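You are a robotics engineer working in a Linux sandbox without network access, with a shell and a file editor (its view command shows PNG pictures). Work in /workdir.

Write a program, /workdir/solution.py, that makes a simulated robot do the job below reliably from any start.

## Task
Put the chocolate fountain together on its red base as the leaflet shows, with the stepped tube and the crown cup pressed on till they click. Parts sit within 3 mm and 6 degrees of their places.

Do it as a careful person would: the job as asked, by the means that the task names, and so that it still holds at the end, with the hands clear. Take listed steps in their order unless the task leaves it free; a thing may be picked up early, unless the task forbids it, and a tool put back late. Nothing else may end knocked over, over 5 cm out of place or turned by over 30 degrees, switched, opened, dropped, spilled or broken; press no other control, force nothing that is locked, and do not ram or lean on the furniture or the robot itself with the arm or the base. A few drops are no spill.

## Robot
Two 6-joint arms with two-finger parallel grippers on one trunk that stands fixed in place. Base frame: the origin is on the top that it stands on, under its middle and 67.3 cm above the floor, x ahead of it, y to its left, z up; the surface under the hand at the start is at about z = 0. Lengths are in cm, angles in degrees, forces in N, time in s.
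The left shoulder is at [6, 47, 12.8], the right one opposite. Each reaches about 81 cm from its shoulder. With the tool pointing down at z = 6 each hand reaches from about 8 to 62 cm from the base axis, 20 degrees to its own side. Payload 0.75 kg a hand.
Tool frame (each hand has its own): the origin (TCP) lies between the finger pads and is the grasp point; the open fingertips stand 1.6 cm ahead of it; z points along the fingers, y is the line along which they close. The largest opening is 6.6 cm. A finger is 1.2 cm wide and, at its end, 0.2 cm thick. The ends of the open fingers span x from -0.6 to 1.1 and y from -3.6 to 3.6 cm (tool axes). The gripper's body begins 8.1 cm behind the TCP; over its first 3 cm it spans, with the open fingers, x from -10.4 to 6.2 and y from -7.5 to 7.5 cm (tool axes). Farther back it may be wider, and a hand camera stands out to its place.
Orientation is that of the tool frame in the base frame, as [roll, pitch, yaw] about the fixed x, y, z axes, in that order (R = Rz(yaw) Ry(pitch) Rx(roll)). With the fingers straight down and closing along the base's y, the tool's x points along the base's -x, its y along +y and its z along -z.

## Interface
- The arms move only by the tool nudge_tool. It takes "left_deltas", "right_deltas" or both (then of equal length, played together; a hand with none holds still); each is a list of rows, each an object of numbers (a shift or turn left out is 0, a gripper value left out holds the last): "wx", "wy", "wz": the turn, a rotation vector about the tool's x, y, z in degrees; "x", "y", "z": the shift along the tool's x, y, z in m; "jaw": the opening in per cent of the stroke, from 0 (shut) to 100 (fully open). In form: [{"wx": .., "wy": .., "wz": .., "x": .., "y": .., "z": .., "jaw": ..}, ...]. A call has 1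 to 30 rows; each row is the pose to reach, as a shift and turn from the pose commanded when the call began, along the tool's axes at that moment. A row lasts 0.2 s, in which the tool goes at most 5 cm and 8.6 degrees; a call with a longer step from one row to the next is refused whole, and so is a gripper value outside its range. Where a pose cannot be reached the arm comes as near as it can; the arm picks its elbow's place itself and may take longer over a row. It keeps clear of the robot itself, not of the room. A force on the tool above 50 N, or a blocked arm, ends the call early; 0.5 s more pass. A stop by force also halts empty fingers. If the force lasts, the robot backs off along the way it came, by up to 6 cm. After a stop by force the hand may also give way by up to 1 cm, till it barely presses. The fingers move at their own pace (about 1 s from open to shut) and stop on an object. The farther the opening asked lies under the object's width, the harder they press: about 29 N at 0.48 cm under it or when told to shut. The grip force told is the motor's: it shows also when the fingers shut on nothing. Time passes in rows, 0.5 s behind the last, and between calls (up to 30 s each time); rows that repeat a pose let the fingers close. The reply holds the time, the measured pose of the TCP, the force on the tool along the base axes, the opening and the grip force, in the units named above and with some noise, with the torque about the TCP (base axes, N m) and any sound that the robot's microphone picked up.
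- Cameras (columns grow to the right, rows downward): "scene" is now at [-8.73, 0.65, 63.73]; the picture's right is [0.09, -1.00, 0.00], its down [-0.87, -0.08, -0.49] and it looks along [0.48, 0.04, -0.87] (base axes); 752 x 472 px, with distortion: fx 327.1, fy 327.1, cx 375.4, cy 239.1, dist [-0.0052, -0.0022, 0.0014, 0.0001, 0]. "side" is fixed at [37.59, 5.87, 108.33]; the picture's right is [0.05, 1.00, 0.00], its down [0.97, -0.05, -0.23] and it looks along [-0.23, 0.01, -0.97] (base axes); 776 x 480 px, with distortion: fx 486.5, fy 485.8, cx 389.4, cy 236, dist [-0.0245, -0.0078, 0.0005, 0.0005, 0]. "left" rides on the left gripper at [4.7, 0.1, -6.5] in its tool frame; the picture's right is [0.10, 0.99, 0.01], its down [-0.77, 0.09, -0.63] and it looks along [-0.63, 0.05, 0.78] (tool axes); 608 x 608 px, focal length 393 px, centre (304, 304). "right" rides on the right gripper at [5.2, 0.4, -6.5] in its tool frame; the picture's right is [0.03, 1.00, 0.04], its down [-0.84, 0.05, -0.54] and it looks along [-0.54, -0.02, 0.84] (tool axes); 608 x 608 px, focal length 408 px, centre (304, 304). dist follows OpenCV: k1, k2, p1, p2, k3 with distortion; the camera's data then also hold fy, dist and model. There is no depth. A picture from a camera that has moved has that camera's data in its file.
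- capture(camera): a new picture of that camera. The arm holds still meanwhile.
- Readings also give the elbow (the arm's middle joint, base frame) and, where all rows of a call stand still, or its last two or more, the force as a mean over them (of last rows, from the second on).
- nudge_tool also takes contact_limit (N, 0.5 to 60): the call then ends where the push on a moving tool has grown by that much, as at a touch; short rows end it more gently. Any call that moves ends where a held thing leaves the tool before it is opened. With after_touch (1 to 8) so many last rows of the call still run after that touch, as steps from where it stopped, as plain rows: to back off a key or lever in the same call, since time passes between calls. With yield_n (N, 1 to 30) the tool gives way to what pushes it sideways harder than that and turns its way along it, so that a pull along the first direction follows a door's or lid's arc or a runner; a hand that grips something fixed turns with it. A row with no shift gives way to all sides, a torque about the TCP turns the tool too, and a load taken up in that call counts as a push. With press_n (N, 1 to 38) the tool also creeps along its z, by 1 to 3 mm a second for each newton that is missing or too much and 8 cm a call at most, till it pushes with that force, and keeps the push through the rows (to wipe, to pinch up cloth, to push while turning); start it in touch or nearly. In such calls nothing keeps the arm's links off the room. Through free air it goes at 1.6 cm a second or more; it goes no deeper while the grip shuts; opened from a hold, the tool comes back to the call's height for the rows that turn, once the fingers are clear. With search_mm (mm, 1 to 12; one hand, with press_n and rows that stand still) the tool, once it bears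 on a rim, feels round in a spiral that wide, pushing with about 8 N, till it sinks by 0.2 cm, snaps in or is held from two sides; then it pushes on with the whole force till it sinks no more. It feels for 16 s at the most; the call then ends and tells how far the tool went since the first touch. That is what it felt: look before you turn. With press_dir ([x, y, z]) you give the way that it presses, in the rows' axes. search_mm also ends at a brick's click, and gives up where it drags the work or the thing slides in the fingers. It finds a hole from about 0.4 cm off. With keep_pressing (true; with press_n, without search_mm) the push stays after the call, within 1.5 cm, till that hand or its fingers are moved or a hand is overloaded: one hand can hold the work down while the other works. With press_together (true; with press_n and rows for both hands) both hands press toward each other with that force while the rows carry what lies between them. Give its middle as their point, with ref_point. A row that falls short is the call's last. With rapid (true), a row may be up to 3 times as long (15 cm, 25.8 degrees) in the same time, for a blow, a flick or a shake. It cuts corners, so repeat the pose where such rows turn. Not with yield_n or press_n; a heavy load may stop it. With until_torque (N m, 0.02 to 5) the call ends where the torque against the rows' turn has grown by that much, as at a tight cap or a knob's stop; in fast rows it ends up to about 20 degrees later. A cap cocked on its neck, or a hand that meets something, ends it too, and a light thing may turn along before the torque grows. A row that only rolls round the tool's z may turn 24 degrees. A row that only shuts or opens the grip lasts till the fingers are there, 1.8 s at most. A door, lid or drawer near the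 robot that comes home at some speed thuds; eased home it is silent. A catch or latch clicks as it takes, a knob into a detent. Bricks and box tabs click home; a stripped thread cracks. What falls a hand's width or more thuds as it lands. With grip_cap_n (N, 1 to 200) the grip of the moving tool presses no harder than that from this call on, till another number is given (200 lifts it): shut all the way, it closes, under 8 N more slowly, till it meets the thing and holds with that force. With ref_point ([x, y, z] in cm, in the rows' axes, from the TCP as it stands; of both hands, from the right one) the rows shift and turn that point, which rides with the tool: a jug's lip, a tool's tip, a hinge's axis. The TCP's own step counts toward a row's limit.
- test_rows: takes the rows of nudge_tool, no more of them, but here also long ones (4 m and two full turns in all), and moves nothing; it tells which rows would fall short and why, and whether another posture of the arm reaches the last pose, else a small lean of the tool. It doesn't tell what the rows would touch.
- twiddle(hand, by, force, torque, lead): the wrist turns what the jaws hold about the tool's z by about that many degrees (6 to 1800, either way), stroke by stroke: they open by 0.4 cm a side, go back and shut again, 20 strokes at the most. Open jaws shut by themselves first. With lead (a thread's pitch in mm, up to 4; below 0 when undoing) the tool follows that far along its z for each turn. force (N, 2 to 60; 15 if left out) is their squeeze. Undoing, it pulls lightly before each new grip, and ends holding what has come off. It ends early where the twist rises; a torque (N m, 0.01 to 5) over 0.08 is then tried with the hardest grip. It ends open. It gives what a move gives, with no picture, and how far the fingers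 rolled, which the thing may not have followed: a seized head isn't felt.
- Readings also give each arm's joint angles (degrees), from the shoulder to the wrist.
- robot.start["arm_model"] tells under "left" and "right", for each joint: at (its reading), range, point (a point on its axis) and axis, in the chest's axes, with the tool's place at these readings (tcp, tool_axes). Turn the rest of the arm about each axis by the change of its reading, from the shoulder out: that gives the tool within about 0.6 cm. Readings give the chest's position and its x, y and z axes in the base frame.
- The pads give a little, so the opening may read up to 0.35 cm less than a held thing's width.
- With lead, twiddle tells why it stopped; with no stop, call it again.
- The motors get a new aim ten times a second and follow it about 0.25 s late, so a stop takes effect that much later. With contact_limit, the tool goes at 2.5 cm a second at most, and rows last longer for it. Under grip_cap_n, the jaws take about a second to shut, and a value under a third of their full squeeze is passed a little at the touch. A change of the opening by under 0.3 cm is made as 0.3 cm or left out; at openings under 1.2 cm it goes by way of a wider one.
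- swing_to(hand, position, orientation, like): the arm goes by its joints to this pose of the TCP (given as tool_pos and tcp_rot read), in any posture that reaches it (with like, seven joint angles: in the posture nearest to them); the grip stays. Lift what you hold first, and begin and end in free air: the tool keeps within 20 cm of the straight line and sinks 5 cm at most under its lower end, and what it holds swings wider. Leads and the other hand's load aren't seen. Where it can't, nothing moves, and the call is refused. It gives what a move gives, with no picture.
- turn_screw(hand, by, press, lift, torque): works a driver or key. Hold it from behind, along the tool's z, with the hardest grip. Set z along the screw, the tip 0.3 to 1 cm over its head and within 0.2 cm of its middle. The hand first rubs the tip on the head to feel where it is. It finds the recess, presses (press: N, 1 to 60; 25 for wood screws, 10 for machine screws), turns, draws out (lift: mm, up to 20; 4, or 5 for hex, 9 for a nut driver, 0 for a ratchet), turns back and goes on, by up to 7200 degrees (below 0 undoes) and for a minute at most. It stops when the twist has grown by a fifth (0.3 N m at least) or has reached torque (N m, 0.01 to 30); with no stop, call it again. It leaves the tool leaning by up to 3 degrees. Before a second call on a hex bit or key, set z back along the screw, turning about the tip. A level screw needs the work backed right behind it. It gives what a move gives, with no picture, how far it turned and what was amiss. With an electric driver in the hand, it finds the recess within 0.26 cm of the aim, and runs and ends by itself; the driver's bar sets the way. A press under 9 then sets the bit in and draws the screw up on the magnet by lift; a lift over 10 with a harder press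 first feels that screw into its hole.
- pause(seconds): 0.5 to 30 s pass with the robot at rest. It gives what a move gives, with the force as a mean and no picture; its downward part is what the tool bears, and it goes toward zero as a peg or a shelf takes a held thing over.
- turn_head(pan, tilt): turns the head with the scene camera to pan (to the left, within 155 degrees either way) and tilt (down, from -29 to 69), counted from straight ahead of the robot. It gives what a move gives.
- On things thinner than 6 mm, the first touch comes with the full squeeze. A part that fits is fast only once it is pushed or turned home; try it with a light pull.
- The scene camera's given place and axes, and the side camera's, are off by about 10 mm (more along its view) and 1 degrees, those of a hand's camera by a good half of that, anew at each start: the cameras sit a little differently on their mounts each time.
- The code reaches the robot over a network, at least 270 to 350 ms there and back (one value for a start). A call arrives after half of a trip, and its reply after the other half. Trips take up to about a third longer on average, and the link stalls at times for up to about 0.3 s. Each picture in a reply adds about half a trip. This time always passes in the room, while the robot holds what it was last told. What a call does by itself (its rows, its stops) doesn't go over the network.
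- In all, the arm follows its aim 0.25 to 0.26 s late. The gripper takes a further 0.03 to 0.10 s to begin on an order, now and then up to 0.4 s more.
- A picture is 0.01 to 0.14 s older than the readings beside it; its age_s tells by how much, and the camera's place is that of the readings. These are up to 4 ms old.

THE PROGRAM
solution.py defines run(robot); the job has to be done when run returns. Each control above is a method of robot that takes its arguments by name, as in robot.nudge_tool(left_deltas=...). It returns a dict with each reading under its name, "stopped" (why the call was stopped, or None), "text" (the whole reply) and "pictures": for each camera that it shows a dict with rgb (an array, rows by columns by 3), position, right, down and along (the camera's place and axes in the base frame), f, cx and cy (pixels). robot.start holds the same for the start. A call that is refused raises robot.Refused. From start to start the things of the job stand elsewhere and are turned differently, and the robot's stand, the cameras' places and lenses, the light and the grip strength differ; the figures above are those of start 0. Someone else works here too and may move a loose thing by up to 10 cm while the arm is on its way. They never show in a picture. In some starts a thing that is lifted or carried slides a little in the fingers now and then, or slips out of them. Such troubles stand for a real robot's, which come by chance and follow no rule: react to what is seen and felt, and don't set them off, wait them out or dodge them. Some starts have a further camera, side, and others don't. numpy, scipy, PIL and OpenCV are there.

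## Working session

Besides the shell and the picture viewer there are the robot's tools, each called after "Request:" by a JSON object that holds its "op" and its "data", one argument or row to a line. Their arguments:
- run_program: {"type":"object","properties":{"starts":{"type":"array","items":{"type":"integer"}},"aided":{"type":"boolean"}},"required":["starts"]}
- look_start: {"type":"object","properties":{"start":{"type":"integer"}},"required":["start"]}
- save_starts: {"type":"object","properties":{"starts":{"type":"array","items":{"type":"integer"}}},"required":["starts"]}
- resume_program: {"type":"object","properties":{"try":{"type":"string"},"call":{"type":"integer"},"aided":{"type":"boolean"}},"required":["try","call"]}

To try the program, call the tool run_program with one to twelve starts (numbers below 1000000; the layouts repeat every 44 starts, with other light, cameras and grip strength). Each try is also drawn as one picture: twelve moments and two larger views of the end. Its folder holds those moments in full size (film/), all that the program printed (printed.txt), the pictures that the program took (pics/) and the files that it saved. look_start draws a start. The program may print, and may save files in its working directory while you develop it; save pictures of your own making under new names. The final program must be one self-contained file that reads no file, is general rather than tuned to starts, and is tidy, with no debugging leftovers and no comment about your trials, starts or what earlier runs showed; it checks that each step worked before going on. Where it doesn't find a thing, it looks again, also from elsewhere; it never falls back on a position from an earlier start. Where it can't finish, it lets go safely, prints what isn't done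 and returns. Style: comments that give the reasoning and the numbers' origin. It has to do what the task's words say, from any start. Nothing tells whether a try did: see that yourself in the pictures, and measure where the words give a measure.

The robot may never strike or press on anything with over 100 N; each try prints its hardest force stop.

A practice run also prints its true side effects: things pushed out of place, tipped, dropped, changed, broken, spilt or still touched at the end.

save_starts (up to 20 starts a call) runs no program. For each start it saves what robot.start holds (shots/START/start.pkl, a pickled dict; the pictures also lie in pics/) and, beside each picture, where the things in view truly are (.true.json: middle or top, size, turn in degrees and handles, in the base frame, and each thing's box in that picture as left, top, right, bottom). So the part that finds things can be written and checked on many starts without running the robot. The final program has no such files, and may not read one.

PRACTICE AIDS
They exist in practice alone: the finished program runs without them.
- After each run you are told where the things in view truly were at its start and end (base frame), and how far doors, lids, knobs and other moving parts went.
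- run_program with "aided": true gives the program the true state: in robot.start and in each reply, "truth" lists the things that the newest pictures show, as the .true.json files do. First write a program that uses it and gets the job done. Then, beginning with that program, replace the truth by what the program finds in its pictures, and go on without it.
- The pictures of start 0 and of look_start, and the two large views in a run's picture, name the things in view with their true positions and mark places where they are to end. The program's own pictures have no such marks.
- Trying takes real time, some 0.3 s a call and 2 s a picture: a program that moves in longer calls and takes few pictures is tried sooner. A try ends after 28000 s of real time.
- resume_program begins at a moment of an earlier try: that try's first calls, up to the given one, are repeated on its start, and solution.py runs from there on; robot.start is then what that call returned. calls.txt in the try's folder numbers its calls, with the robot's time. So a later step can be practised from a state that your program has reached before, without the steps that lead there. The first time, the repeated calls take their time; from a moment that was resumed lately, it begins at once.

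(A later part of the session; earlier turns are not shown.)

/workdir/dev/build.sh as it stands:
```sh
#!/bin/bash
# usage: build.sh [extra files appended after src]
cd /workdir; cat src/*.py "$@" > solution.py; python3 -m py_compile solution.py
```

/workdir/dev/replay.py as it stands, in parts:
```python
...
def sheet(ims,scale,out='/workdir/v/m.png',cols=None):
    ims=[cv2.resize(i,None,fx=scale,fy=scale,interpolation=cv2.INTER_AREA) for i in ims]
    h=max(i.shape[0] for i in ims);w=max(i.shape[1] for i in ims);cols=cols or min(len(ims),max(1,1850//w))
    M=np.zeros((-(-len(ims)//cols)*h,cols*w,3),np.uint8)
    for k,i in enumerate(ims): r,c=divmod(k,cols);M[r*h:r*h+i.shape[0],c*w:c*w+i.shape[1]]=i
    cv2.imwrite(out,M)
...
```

```bash
cd /workdir && dev/build.sh; for s in 327 331 156; do echo == $s; grep -E 'surveyed|^    stepped|^    auger \[|^!|Error' runs/032_start$s/log.txt | cut -c1-130; grep -c aimed runs/032_start$s/log.txt; done
```

```text
== 327
surveyed 88 size [0.93 0.88] table -0.88 cpu 92
    auger [ 56.79 -18.46   8.57] 0   ERR [ 0.24  0.38 -0.08] t0 yaw -0 key 40
    stepped tube [43.73 11.66  0.85] 87   ERR [-0.12  0.29 -0.1 ] t93
surveyed 164 size [0.93 0.88] table -0.85 cpu 174
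    auger [ 56.7  -18.43   8.62] 0   ERR [ 0.17  0.37 -0.04] t0 yaw 2 key 40
    stepped tube [43.69 11.68  0.95] 93   ERR [-0.15  0.28 -0.02] t93
surveyed 258 size [0.93 0.88] table -0.8 cpu 306
    auger [ 56.73 -18.37   8.65] 0   ERR [ 0.2   0.42 -0.05] t0 yaw -3 key 40
    stepped tube [43.68 11.72  0.99] 93   ERR [-0.16  0.31 -0.01] t93
surveyed 360 size [0.93 0.88] table -0.81 cpu 462
    auger [ 56.73 -18.37   8.69] 0   ERR [0.2  0.42 0.  ] t0 yaw 3 key 40
    stepped tube [43.68 11.71  0.95] 93   ERR [-0.15  0.3  -0.03] t93
! 360 Trouble: the auger guide is nowhere to be seen.
! 360 Not done: basin, auger, wide tube, large tier, stepped tube, middle tier, small tier, crown cup, auger guide.
52
== 331
surveyed 72 size [0.91 0.9 ] table -0.27 cpu 84
    auger [ 32.53 -42.58   9.49] 0   ERR [ 0.06 -0.03  0.02] t0 yaw -11 key -1
    stepped tube [58.33 -9.41  1.43] 94   ERR [ 0.06  0.04 -0.04] t93
surveyed 145 size [0.91 0.9 ] table -0.27 cpu 163
    auger [ 32.5  -42.62   9.52] 0   ERR [ 0.06 -0.07  0.06] t0 yaw -2 key -1
    stepped tube [58.3  -9.42  1.42] 94   ERR [ 0.06  0.03 -0.04] t93
surveyed 231 size [0.92 0.9 ] table -0.27 cpu 291
    auger [ 32.52 -42.62   9.52] 0   ERR [ 0.07 -0.07  0.05] t0 yaw -10 key -1
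    stepped tube [58.31 -9.42  1.41] 94   ERR [ 0.06  0.03 -0.05] t93
surveyed 344 size [0.92 0.9 ] table -0.28 cpu 440
    auger [ 32.53 -42.62   9.52] 0   ERR [ 0.08 -0.07  0.06] t0 yaw -1 key -1
    stepped tube [58.33 -9.4   1.41] 94   ERR [ 0.07  0.05 -0.05] t93
! 344 Trouble: the auger guide is nowhere to be seen.
! 344 Not done: basin, auger, wide tube, large tier, stepped tube, middle tier, small tier, crown cup, auger guide.
50
== 156
surveyed 78 size [0.86 0.95] table 0.01 cpu 69
    auger [ 44.52 -31.49  10.37] 0   ERR [0.11 0.11 0.  ] t0 yaw -1 key -34
    stepped tube [ 27.91 -10.09   1.58] 93   ERR [ 0.1   0.   -0.08] t93
surveyed 149 size [0.86 0.95] table 0.02 cpu 136
    auger [ 44.47 -31.52  10.34] 0   ERR [ 0.09  0.12 -0.05] t0 yaw -14 key -34
    stepped tube [ 27.89 -10.12   1.61] 93   ERR [ 0.11  0.02 -0.07] t93
surveyed 250 size [0.86 0.95] table 0.02 cpu 240
    auger [ 44.49 -31.52  10.37] 0   ERR [ 0.1   0.13 -0.02] t0 yaw -2 key -34
    stepped tube [ 27.88 -10.13   1.59] 93   ERR [ 0.09  0.02 -0.1 ] t93
surveyed 367 size [0.86 0.95] table -0.05 cpu 371
    auger [ 44.52 -31.62  10.29] 0   ERR [ 0.07  0.04 -0.05] t0 yaw -6 key -34
    stepped tube [ 27.94 -10.16   1.53] 93   ERR [ 0.1   0.01 -0.12] t93
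! 367 Trouble: the auger guide is nowhere to be seen.
! 367 Not done: basin, auger, wide tube, large tier, stepped tube, middle tier, small tier, crown cup, auger guide.
50
```

```bash
cd /workdir && md5sum solution.py && awk 'length>120' solution.py | wc -l && grep -c -E 'development|_wrap|pickle' solution.py; diff dev/solution_030.py.txt solution.py
```

```text
0754c006b1883e7e7900148bd22f1feb  solution.py
0
0
1178c1178,1179
<     return ndimage.binary_dilation(wood, iterations=6, mask=plain), grain  # shadows round things drown the streaks
---
>     wood = ndimage.binary_dilation(wood, iterations=6, mask=plain)  # shadows round things drown the streaks
>     return cv2.morphologyEx(np.uint8(wood), cv2.MORPH_OPEN, disc(5)), grain  # thin strips are wood mirrored in steel
1206c1207
<     def __init__(self, cell):
---
>     def __init__(self, cell, breadth):
1207a1209
>         self.breadth = breadth  # how many candidates are tried for each way in which a part can rest
1280a1283,1284
>                 if filling < 0.1 or len(chosen) == self.breadth:
>                     break
1282c1286
<                 if filling > 0.1 and len(chosen) < 7 and all(abs(ends - other).max() > 3.5 for other in chosen):
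---
>                 if all(abs(ends - other).max() > 3.5 for other in chosen):
1499,1500c1503,1505
<     def survey(self, hints):
<         """Looks the table over and finds all loose parts anew. `hints` gives further guesses for a part."""
---
>     def survey(self, hints, effort):
>         """Looks the table over and finds all loose parts anew. `hints` gives further guesses for a part. As the
>         effort grows from 1, the hands look from other places, and less likely places are tried as well."""
1507c1512
<                 self.travel(arm, posture)
---
>                 self.travel(arm, posture * [0.85 ** (effort - 1), 1, 1, 1, 1, 1])
1517c1522
<         survey, unknowns = Survey(self), len(self.belief.mean)
---
>         survey, unknowns = Survey(self, breadth=8 * effort), len(self.belief.mean)
1527c1532
<                 for place in places[part][:3]:
---
>                 for place in places[part][:3 * effort]:
1543a1549,1550
> 
> 
1853c1860
<         for _ in range(2):
---
>         for effort in (1, 2, 3):
1856c1863
<                     self.survey(perches)
---
>                     self.survey(perches, effort)
```

Request:
{"op": "run_program", "data": {
  "starts": [371,334,335,336,337,339,340,341,342,343]
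}}

```text
start 371: the program ran to its end; ended at 1305 s after 701 calls; force stops 0; side effects: none; picture: runs/033_start371/film.png
truly, at the start (base frame, cm): fountain base middle [24.4, 1.2, 3.5], turned -90.0 degrees; steel basin middle [12.7, 23.7, 1.1], turned -172.0 degrees; auger middle [56.8, -18.8, 8.6], turned -140.0 degrees; wide tower tube middle [41.2, -12.5, 3.1], turned 52.0 degrees; large tier middle [35.3, 23.8, 0.8], turned -11.0 degrees; middle tier middle [56.0, 3.2, 0.6], turned -16.0 degrees; small tier middle [26.6, -17.9, 0.5], turned -160.0 degrees; auger guide middle [34.1, 39.8, 0.9], turned -117.0 degrees; stepped tower tube middle [44.1, 11.4, 0.9], turned -92.0 degrees; crown cup middle [42.9, 38.5, 0.3], turned -3.0 degrees; drying peg middle [58.2, -18.1, 0.4], turned -63.0 degrees; leaflet middle [56.3, 42.9, 11.0], turned -81.0 degrees; bottle of water middle [62.4, -38.5, 8.5], turned 155.0 degrees
truly, at the end (base frame, cm): fountain base middle [24.4, 1.2, 3.5], turned -90.0 degrees; steel basin middle [24.4, 1.1, 7.1], turned -174.0 degrees; auger middle [24.4, 1.2, 14.8], turned -94.0 degrees; wide tower tube middle [24.4, 1.1, 9.4], turned 18.0 degrees; large tier middle [24.4, 1.1, 11.2], turned -50.0 degrees; middle tier middle [24.4, 1.1, 15.2], turned -17.0 degrees; small tier middle [24.4, 1.1, 18.7], turned -169.0 degrees; auger guide middle [24.5, 1.1, 23.0], turned 134.0 degrees; stepped tower tube middle [24.4, 1.1, 17.1], turned 34.0 degrees; crown cup middle [24.4, 1.1, 21.9], turned -70.0 degrees; leaflet middle [56.3, 42.9, 11.0], turned -81.0 degrees
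Trouble: the middle tier has left the fingers.
Trouble: the small tier is not where it was.
The fountain is put together.

start 334: the program ran to its end; ended at 1091 s after 650 calls; force stops 0; side effects: none; picture: runs/033_start334/film.png
truly, at the start (base frame, cm): fountain base middle [34.0, 6.6, 4.5], turned -114.0 degrees; steel basin middle [21.4, 26.8, 2.0], turned -118.0 degrees; auger middle [35.1, -28.1, 9.9], turned 67.0 degrees; wide tower tube middle [33.1, -8.2, 4.1], turned 0.0 degrees; large tier middle [43.7, 23.3, 1.6], turned -130.0 degrees; middle tier middle [12.1, -29.5, 1.5], turned -173.0 degrees; small tier middle [51.8, -12.3, 1.3], turned -14.0 degrees; auger guide middle [38.9, 41.3, 1.8], turned 40.0 degrees; stepped tower tube middle [15.3, 4.5, 1.5], turned -161.0 degrees; crown cup middle [46.9, 41.4, 1.1], turned 2.0 degrees; drying peg middle [37.5, -28.8, 1.2], turned -152.0 degrees; pint of strawberry ice cream middle [55.0, -31.0, 4.4], turned -171.0 degrees; cream can middle [39.8, -46.6, 5.8], turned 158.0 degrees; leaflet middle [67.3, 29.8, 12.3], turned -99.0 degrees
truly, at the end (base frame, cm): fountain base middle [34.0, 6.6, 4.5], turned -114.0 degrees; steel basin middle [34.0, 6.5, 8.3], turned -130.0 degrees; auger middle [34.0, 6.6, 16.4], turned 158.0 degrees; wide tower tube middle [34.0, 6.4, 10.7], turned 19.0 degrees; large tier middle [34.0, 6.5, 12.7], turned -131.0 degrees; middle tier middle [34.0, 6.5, 16.9], turned 115.0 degrees; small tier middle [34.0, 6.5, 20.6], turned 44.0 degrees; auger guide middle [34.0, 6.5, 25.1], turned -53.0 degrees; stepped tower tube middle [34.0, 6.4, 18.8], turned -61.0 degrees; crown cup middle [34.0, 6.4, 24.0], turned -115.0 degrees;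 cream can middle [39.8, -46.6, 5.8], turned 158.0 degrees; drying peg middle [37.5, -28.8, 1.2], turned -152.0 degrees
The fountain is put together.

start 335: the program ran to its end; ended at 1044 s after 616 calls; force stops 0; side effects: none; picture: runs/033_start335/film.png
truly, at the start (base frame, cm): fountain base middle [46.5, -5.6, 4.0], turned 157.0 degrees; steel basin middle [32.7, 21.7, 1.5], turned 21.0 degrees; auger middle [32.4, -38.8, 9.1], turned 127.0 degrees; wide tower tube middle [26.1, 2.8, 3.6], turned -163.0 degrees; large tier middle [14.1, 21.6, 1.1], turned -87.0 degrees; middle tier middle [34.5, -25.7, 1.0], turned 94.0 degrees; small tier middle [3.6, -13.8, 0.9], turned 0.0 degrees; auger guide middle [32.9, 32.7, 1.3], turned 124.0 degrees; stepped tower tube middle [24.3, -7.6, 1.1], turned 75.0 degrees; crown cup middle [42.8, 38.8, 0.7], turned 121.0 degrees; drying peg middle [32.7, -37.4, 0.8], turned -61.0 degrees; leaflet middle [56.0, 32.1, 12.5], turned -94.0 degrees
truly, at the end (base frame, cm): fountain base middle [46.5, -5.6, 4.0], turned 157.0 degrees; steel basin middle [46.4, -5.6, 7.6], turned -105.0 degrees; auger middle [46.5, -5.6, 15.4], turned 160.0 degrees; wide tower tube middle [46.4, -5.5, 9.9], turned 159.0 degrees; large tier middle [46.5, -5.5, 11.8], turned -108.0 degrees; middle tier middle [46.5, -5.5, 15.9], turned 141.0 degrees; small tier middle [46.4, -5.5, 19.4], turned -104.0 degrees; auger guide middle [46.5, -5.6, 23.8], turned 1.0 degrees; stepped tower tube middle [46.4, -5.5, 17.8], turned 161.0 degrees; crown cup middle [46.4, -5.5, 22.7], turned 30.0 degrees; drying peg middle [32.7, -37.4, 0.8], turned -61.0 degrees
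The fountain is put together.

start 336: the program ran to its end; ended at 1318 s after 748 calls; force stops 0; side effects: none; picture: runs/033_start336/film.png
truly, at the start (base frame, cm): fountain base middle [27.4, -2.3, 3.9], turned 117.0 degrees; steel basin middle [12.8, 18.5, 1.4], turned -152.0 degrees; auger middle [44.4, -43.9, 9.0], turned -63.0 degrees; wide tower tube middle [51.8, -26.9, 3.5], turned -138.0 degrees; large tier middle [32.7, 23.5, 1.1], turned 68.0 degrees; middle tier middle [14.2, -30.2, 0.9], turned 53.0 degrees; small tier middle [36.3, -23.0, 0.8], turned -18.0 degrees; auger guide middle [23.2, 41.2, 1.2], turned 29.0 degrees; stepped tower tube middle [56.0, -8.6, 1.1], turned 19.0 degrees; crown cup middle [42.8, -10.1, 0.6], turned 161.0 degrees; drying peg middle [43.2, -44.8, 0.7], turned -64.0 degrees; paperback middle [50.5, 4.6, 7.1], turned 28.0 degrees; pint of strawberry ice cream middle [70.5, -35.4, 3.9], turned 24.0 degrees
truly, at the end (base frame, cm): fountain base middle [27.4, -2.3, 3.9], turned 117.0 degrees; steel basin middle [27.4, -2.2, 7.5], turned -137.0 degrees; auger middle [27.4, -2.2, 15.3], turned 28.0 degrees; wide tower tube middle [27.3, -2.2, 9.8], turned -72.0 degrees; large tier middle [27.3, -2.2, 11.7], turned 29.0 degrees; middle tier middle [27.3, -2.2, 15.8], turned 94.0 degrees; small tier middle [27.3, -2.2, 19.3], turned -24.0 degrees; auger guide middle [27.4, -2.2, 23.6], turned -62.0 degrees; stepped tower tube middle [27.3, -2.2, 17.6], turned 179.0 degrees; crown cup middle [27.3, -2.2, 22.6], turned -167.0 degrees; leaflet middle [52.6, 39.8, 11.2], turned -69.0 degrees; drying peg middle [43.2, -44.8, 0.7], turned -64.0 degrees
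Trouble: the wide tube has left the fingers.
Trouble: the large tier is not where it was.
The fountain is put together.

start 337: the program ran to its end; ended at 1348 s after 763 calls; force stops 0; side effects: none; picture: runs/033_start337/film.png
truly, at the start (base frame, cm): fountain base middle [39.8, 9.7, 4.4], turned 118.0 degrees; steel basin middle [17.8, 28.0, 2.0], turned -92.0 degrees; auger middle [51.6, -20.2, 9.5], turned -168.0 degrees; wide tower tube middle [49.8, -5.7, 4.0], turned 135.0 degrees; large tier middle [46.2, 27.8, 1.6], turned -66.0 degrees; middle tier middle [33.2, -9.1, 1.5], turned 64.0 degrees; small tier middle [18.2, -4.6, 1.4], turned 20.0 degrees; auger guide middle [27.5, 41.0, 1.8], turned 61.0 degrees; stepped tower tube middle [18.6, 9.3, 1.7], turned -175.0 degrees; crown cup middle [38.8, 42.9, 1.2], turned 96.0 degrees; drying peg middle [53.0, -22.1, 1.3], turned -103.0 degrees; pint of strawberry ice cream middle [36.2, -37.2, 4.5], turned 97.0 degrees; bottle of water middle [53.0, -36.6, 9.4], turned 132.0 degrees; leaflet middle [61.6, 33.9, 12.1], turned -83.0 degrees; box of waffle mix middle [70.8, -17.0, 9.4], turned -95.0 degrees
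truly, at the end (base frame, cm): fountain base middle [39.8, 9.7, 4.4], turned 118.0 degrees; steel basin middle [39.8, 9.7, 8.0], turned -93.0 degrees; auger middle [39.8, 9.7, 15.7], turned -66.0 degrees; wide tower tube middle [39.9, 9.7, 10.3], turned 154.0 degrees; large tier middle [39.9, 9.7, 12.2], turned -87.0 degrees; middle tier middle [39.9, 9.7, 16.2], turned 95.0 degrees; small tier middle [39.9, 9.7, 19.7], turned 67.0 degrees; auger guide middle [39.8, 9.7, 24.0], turned -30.0 degrees; stepped tower tube middle [39.9, 9.7, 18.1], turned -23.0 degrees; crown cup middle [39.9, 9.7, 22.9], turned -26.0 degrees; pint of strawberry ice cream middle [36.2, -37.2, 4.5], turned 97.0 degrees; bottle of water middle [53.0, -36.6, 9.4], turned 132.0 degrees
Trouble: the stepped tube has left the fingers.
The fountain is put together.

start 339: the program ran to its end; ended at 1101 s after 674 calls; force stops 0; side effects: none; picture: runs/033_start339/film.png
truly, at the start (base frame, cm): fountain base middle [25.7, -7.8, 4.1], turned -61.0 degrees; steel basin middle [23.7, 14.7, 1.5], turned 95.0 degrees; auger middle [38.5, -28.2, 9.8], turned -140.0 degrees; wide tower tube middle [44.2, -6.8, 3.7], turned 58.0 degrees; large tier middle [43.2, 6.4, 1.1], turned -99.0 degrees; middle tier middle [56.9, -13.1, 0.9], turned 149.0 degrees; small tier middle [50.9, 28.6, 0.8], turned -100.0 degrees; auger guide middle [43.1, 27.3, 1.3], turned -13.0 degrees; stepped tower tube middle [26.5, -45.5, 1.0], turned -3.0 degrees; crown cup middle [34.9, -36.8, 0.6], turned 0.0 degrees; drying peg middle [39.3, -26.4, 0.7], turned -85.0 degrees; cream can middle [22.4, -27.5, 5.0], turned -147.0 degrees; leaflet middle [65.7, 17.7, 12.0], turned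 -101.0 degrees
truly, at the end (base frame, cm): fountain base middle [25.7, -7.8, 4.1], turned -61.0 degrees; steel basin middle [25.7, -7.8, 8.1], turned 74.0 degrees; auger middle [25.7, -7.8, 16.6], turned -147.0 degrees; wide tower tube middle [25.8, -7.9, 10.6], turned 68.0 degrees; large tier middle [25.8, -7.9, 12.7], turned -121.0 degrees; middle tier middle [25.8, -7.9, 17.1], turned -162.0 degrees; small tier middle [25.8, -7.9, 20.9], turned -120.0 degrees; auger guide middle [25.8, -7.8, 25.7], turned -124.0 degrees; stepped tower tube middle [25.8, -7.9, 19.1], turned -60.0 degrees; crown cup middle [25.8, -7.9, 24.5], turned 5.0 degrees; cream can middle [22.4, -27.5, 5.0], turned -147.0 degrees
The fountain is put together.

start 340: the program ran to its end; ended at 1315 s after 772 calls; force stops 0; side effects: none; picture: runs/033_start340/film.png
truly, at the start (base frame, cm): fountain base middle [27.7, 4.1, 3.8], turned -69.0 degrees; steel basin middle [-5.9, 22.6, 1.2], turned 177.0 degrees; auger middle [43.2, -14.4, 9.1], turned 121.0 degrees; wide tower tube middle [37.0, -26.2, 3.3], turned 18.0 degrees; large tier middle [43.4, 15.4, 0.9], turned -148.0 degrees; middle tier middle [44.6, -6.6, 0.7], turned -155.0 degrees; small tier middle [32.8, -8.0, 0.6], turned -97.0 degrees; auger guide middle [25.9, 28.1, 1.0], turned 172.0 degrees; stepped tower tube middle [4.0, -14.3, 0.9], turned -33.0 degrees; crown cup middle [13.5, 33.7, 0.4], turned -178.0 degrees; drying peg middle [43.2, -16.6, 0.5], turned -48.0 degrees; pint of strawberry ice cream middle [60.6, -30.2, 3.7], turned 43.0 degrees; leaflet middle [29.5, 51.5, 12.5], turned -59.0 degrees
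truly, at the end (base frame, cm): fountain base middle [27.7, 4.1, 3.8], turned -69.0 degrees; steel basin middle [27.8, 4.0, 7.5], turned -140.0 degrees; auger middle [27.7, 4.0, 15.5], turned 112.0 degrees; wide tower tube middle [27.8, 4.0, 9.9], turned 76.0 degrees; large tier middle [27.8, 3.9, 11.8], turned -111.0 degrees; middle tier middle [27.8, 4.0, 15.9], turned 175.0 degrees; small tier middle [27.8, 4.0, 19.6], turned -101.0 degrees; auger guide middle [27.8, 4.0, 24.1], turned 104.0 degrees; stepped tower tube middle [27.8, 4.0, 17.9], turned 145.0 degrees; crown cup middle [27.8, 4.0, 23.0], turned 85.0 degrees; leaflet middle [29.5, 51.5, 12.5], turned -59.0 degrees
Trouble: the stepped tube has left the fingers.
The fountain is put together.

start 341: the program ran to its end; ended at 1172 s after 668 calls; force stops 0; side effects: none; picture: runs/033_start341/film.png
truly, at the start (base frame, cm): fountain base middle [40.9, 0.3, 4.1], turned 12.0 degrees; steel basin middle [25.7, 19.9, 1.6], turned -180.0 degrees; auger middle [37.2, -33.2, 9.1], turned -140.0 degrees; wide tower tube middle [31.5, -23.2, 3.7], turned -171.0 degrees; large tier middle [10.2, 11.8, 1.3], turned 118.0 degrees; middle tier middle [20.6, -32.3, 1.2], turned -170.0 degrees; small tier middle [32.3, 36.3, 1.0], turned -149.0 degrees; auger guide middle [11.8, 30.8, 1.5], turned -101.0 degrees; stepped tower tube middle [45.9, -23.1, 1.3], turned 79.0 degrees; crown cup middle [22.7, -8.3, 0.8], turned 179.0 degrees; drying peg middle [37.2, -31.9, 0.9], turned -63.0 degrees; leaflet middle [52.2, 35.3, 12.9], turned -75.0 degrees; box of waffle mix middle [66.4, -23.3, 8.9], turned -56.0 degrees; paperback middle [36.6, -55.8, 7.1], turned -35.0 degrees
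truly, at the end (base frame, cm): fountain base middle [40.9, 0.4, 4.1], turned 12.0 degrees; steel basin middle [40.8, 0.3, 7.6], turned 173.0 degrees; auger middle [40.8, 0.4, 15.3], turned -78.0 degrees; wide tower tube middle [40.8, 0.3, 9.9], turned -109.0 degrees; large tier middle [40.8, 0.3, 11.7], turned 71.0 degrees; middle tier middle [40.7, 0.3, 15.7], turned -105.0 degrees; small tier middle [40.8, 0.3, 19.2], turned 122.0 degrees; auger guide middle [40.8, 0.3, 23.5], turned 0.0 degrees; stepped tower tube middle [40.8, 0.3, 17.6], turned -68.0 degrees; crown cup middle [40.8, 0.3, 22.4], turned 159.0 degrees; paperback middle [36.6, -55.8, 7.1], turned -35.0 degrees; leaflet middle [52.2, 35.3, 12.9], turned -75.0 degrees; drying peg middle [37.2, -31.9, 0.9], turned -63.0 degrees
Trouble: the middle tier has left the fingers.
The fountain is put together.

start 342: the program ran to its end; ended at 1147 s after 695 calls; force stops 0; side effects: none; picture: runs/033_start342/film.png
truly, at the start (base frame, cm): fountain base middle [47.8, -0.2, 4.4], turned -39.0 degrees; steel basin middle [0.3, 21.8, 1.9], turned -108.0 degrees; auger middle [52.6, -16.3, 9.7], turned -94.0 degrees; wide tower tube middle [39.4, -17.4, 4.0], turned -100.0 degrees; large tier middle [25.2, 17.9, 1.5], turned -47.0 degrees; middle tier middle [19.6, -4.1, 1.4], turned -120.0 degrees; small tier middle [14.4, -23.3, 1.2], turned -164.0 degrees; auger guide middle [18.6, 29.2, 1.7], turned -116.0 degrees; stepped tower tube middle [24.0, -18.0, 1.6], turned -170.0 degrees; crown cup middle [32.0, 33.3, 1.1], turned -175.0 degrees; cream can middle [38.4, -35.4, 5.9], turned 134.0 degrees; drying peg middle [52.7, -17.8, 1.2], turned -75.0 degrees; box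 of waffle mix middle [59.3, -36.4, 9.5], turned 103.0 degrees; leaflet middle [46.5, 39.9, 12.1], turned -77.0 degrees
truly, at the end (base frame, cm): fountain base middle [47.8, -0.2, 4.4], turned -39.0 degrees; steel basin middle [47.8, -0.2, 8.1], turned -148.0 degrees; auger middle [47.8, -0.2, 16.1], turned -40.0 degrees; wide tower tube middle [47.9, -0.1, 10.5], turned -39.0 degrees; large tier middle [47.9, -0.1, 12.5], turned -77.0 degrees; middle tier middle [47.9, -0.1, 16.6], turned -62.0 degrees; small tier middle [47.9, -0.1, 20.2], turned 80.0 degrees; auger guide middle [47.8, -0.2, 24.7], turned 164.0 degrees; stepped tower tube middle [47.9, -0.1, 18.5], turned -100.0 degrees; crown cup middle [47.9, -0.1, 23.6], turned 96.0 degrees; leaflet middle [46.5, 39.9, 12.1], turned -77.0 degrees; cream can middle [38.4, -35.4, 5.9], turned 134.0 degrees; box of waffle mix middle [59.3, -36.4, 9.5], turned 103.0 degrees
The fountain is put together.

start 343: the program ran to its end; ended at 987 s after 598 calls; force stops 0; side effects: none; picture: runs/033_start343/film.png
truly, at the start (base frame, cm): fountain base middle [16.5, -2.2, 4.1], turned 158.0 degrees; steel basin middle [46.0, 14.4, 1.7], turned -132.0 degrees; auger middle [46.3, -41.6, 9.1], turned -123.0 degrees; wide tower tube middle [5.1, -23.2, 3.7], turned 146.0 degrees; large tier middle [27.3, 20.3, 1.3], turned -113.0 degrees; middle tier middle [20.6, -40.4, 1.2], turned -113.0 degrees; small tier middle [43.1, -14.1, 1.0], turned 95.0 degrees; auger guide middle [33.5, -6.2, 1.5], turned -75.0 degrees; stepped tower tube middle [27.0, -26.9, 1.3], turned -38.0 degrees; crown cup middle [43.9, 32.7, 0.9], turned -24.0 degrees; bottle of water middle [63.9, -10.4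, 9.1], turned -85.0 degrees; drying peg middle [47.0, -40.5, 1.0], turned -48.0 degrees; leaflet middle [69.3, 20.6, 11.9], turned -99.0 degrees; pint of strawberry ice cream middle [61.8, -32.7, 4.2], turned 149.0 degrees
truly, at the end (base frame, cm): fountain base middle [16.5, -2.2, 4.1], turned 158.0 degrees; steel basin middle [16.5, -2.2, 7.6], turned -179.0 degrees; auger middle [16.5, -2.1, 15.3], turned -25.0 degrees; wide tower tube middle [16.6, -2.1, 9.9], turned 91.0 degrees; large tier middle [16.6, -2.1, 11.8], turned -179.0 degrees; middle tier middle [16.6, -2.1, 15.7], turned -107.0 degrees; small tier middle [16.6, -2.1, 19.2], turned 151.0 degrees; auger guide middle [16.6, -2.1, 23.5], turned -88.0 degrees; stepped tower tube middle [16.6, -2.1, 17.6], turned -138.0 degrees; crown cup middle [16.6, -2.1, 22.4], turned -147.0 degrees; jar of sprinkles middle [46.8, 47.7, 4.6], turned 88.0 degrees; drying peg middle [47.0, -40.5, 1.0], turned -48.0 degrees
The fountain is put together.
```

```bash
cd /workdir && md5sum solution.py runs/033_start343/solution.py && python - <<'E'
import sys,glob,cv2;sys.path.insert(0,'dev')
from replay import sheet
ims=[]
for d in sorted(glob.glob('runs/033_*')):
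    im=cv2.imread(d+'/film.png')[400:600,960:1280];im=cv2.resize(im,None,fx=1.4,fy=1.4,interpolation=cv2.INTER_CUBIC)
    cv2.putText(im,d[-3:],(390,20),0,.7,(0,255,255),2);ims.append(im)
sheet(ims,1,cols=4)
E
```

```text
0754c006b1883e7e7900148bd22f1feb  solution.py
0754c006b1883e7e7900148bd22f1feb  runs/033_start343/solution.py
```

View /workdir/v/m.png

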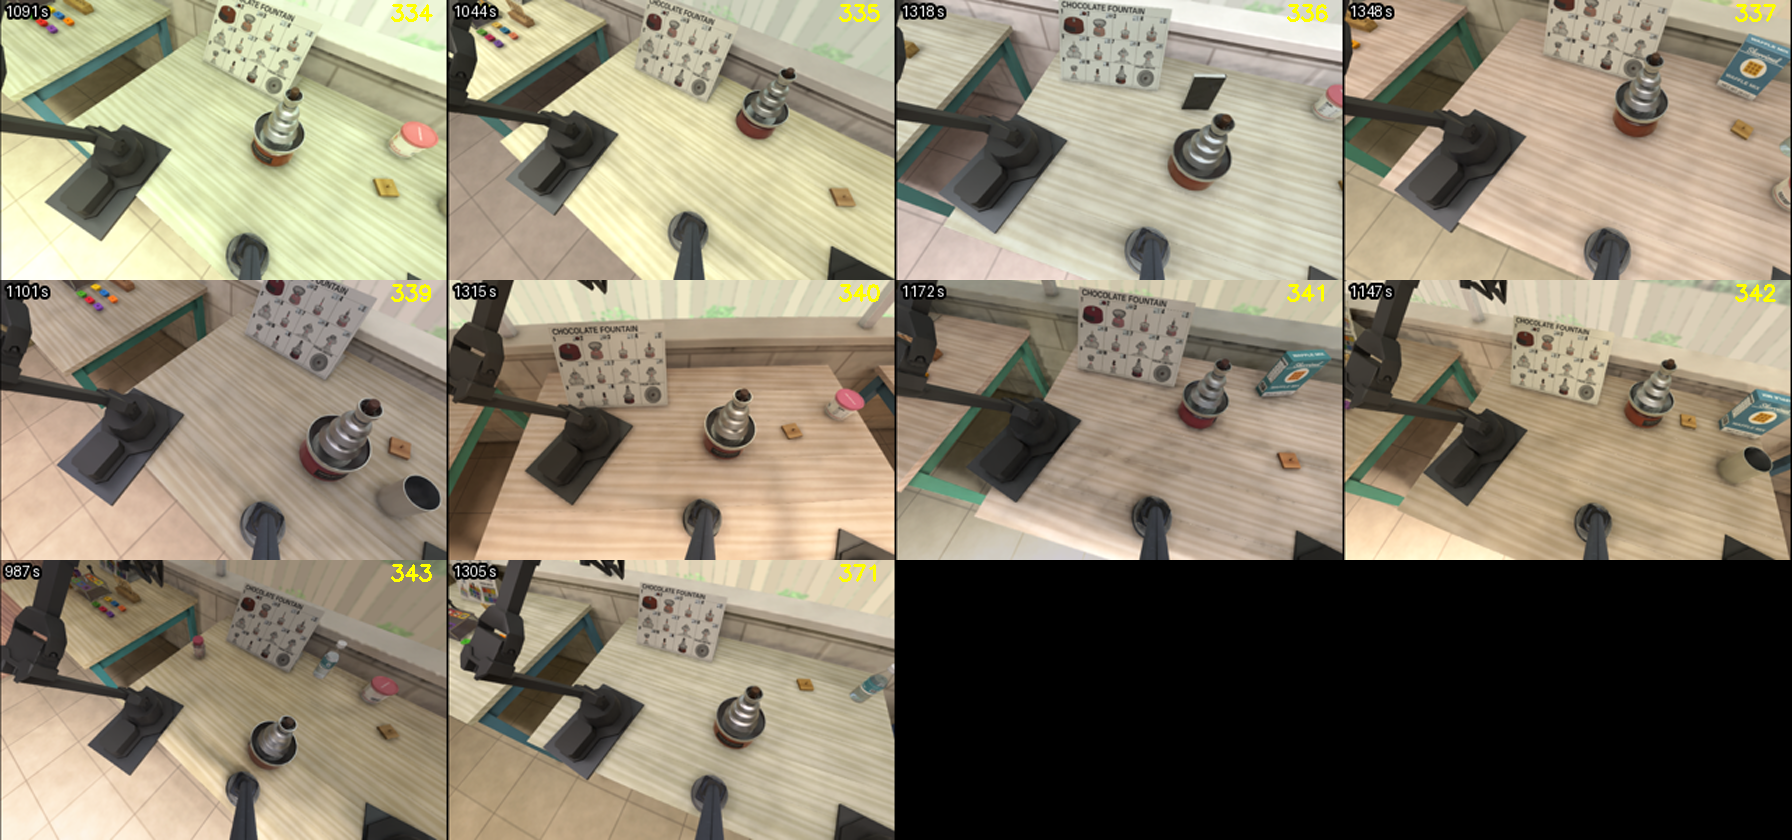

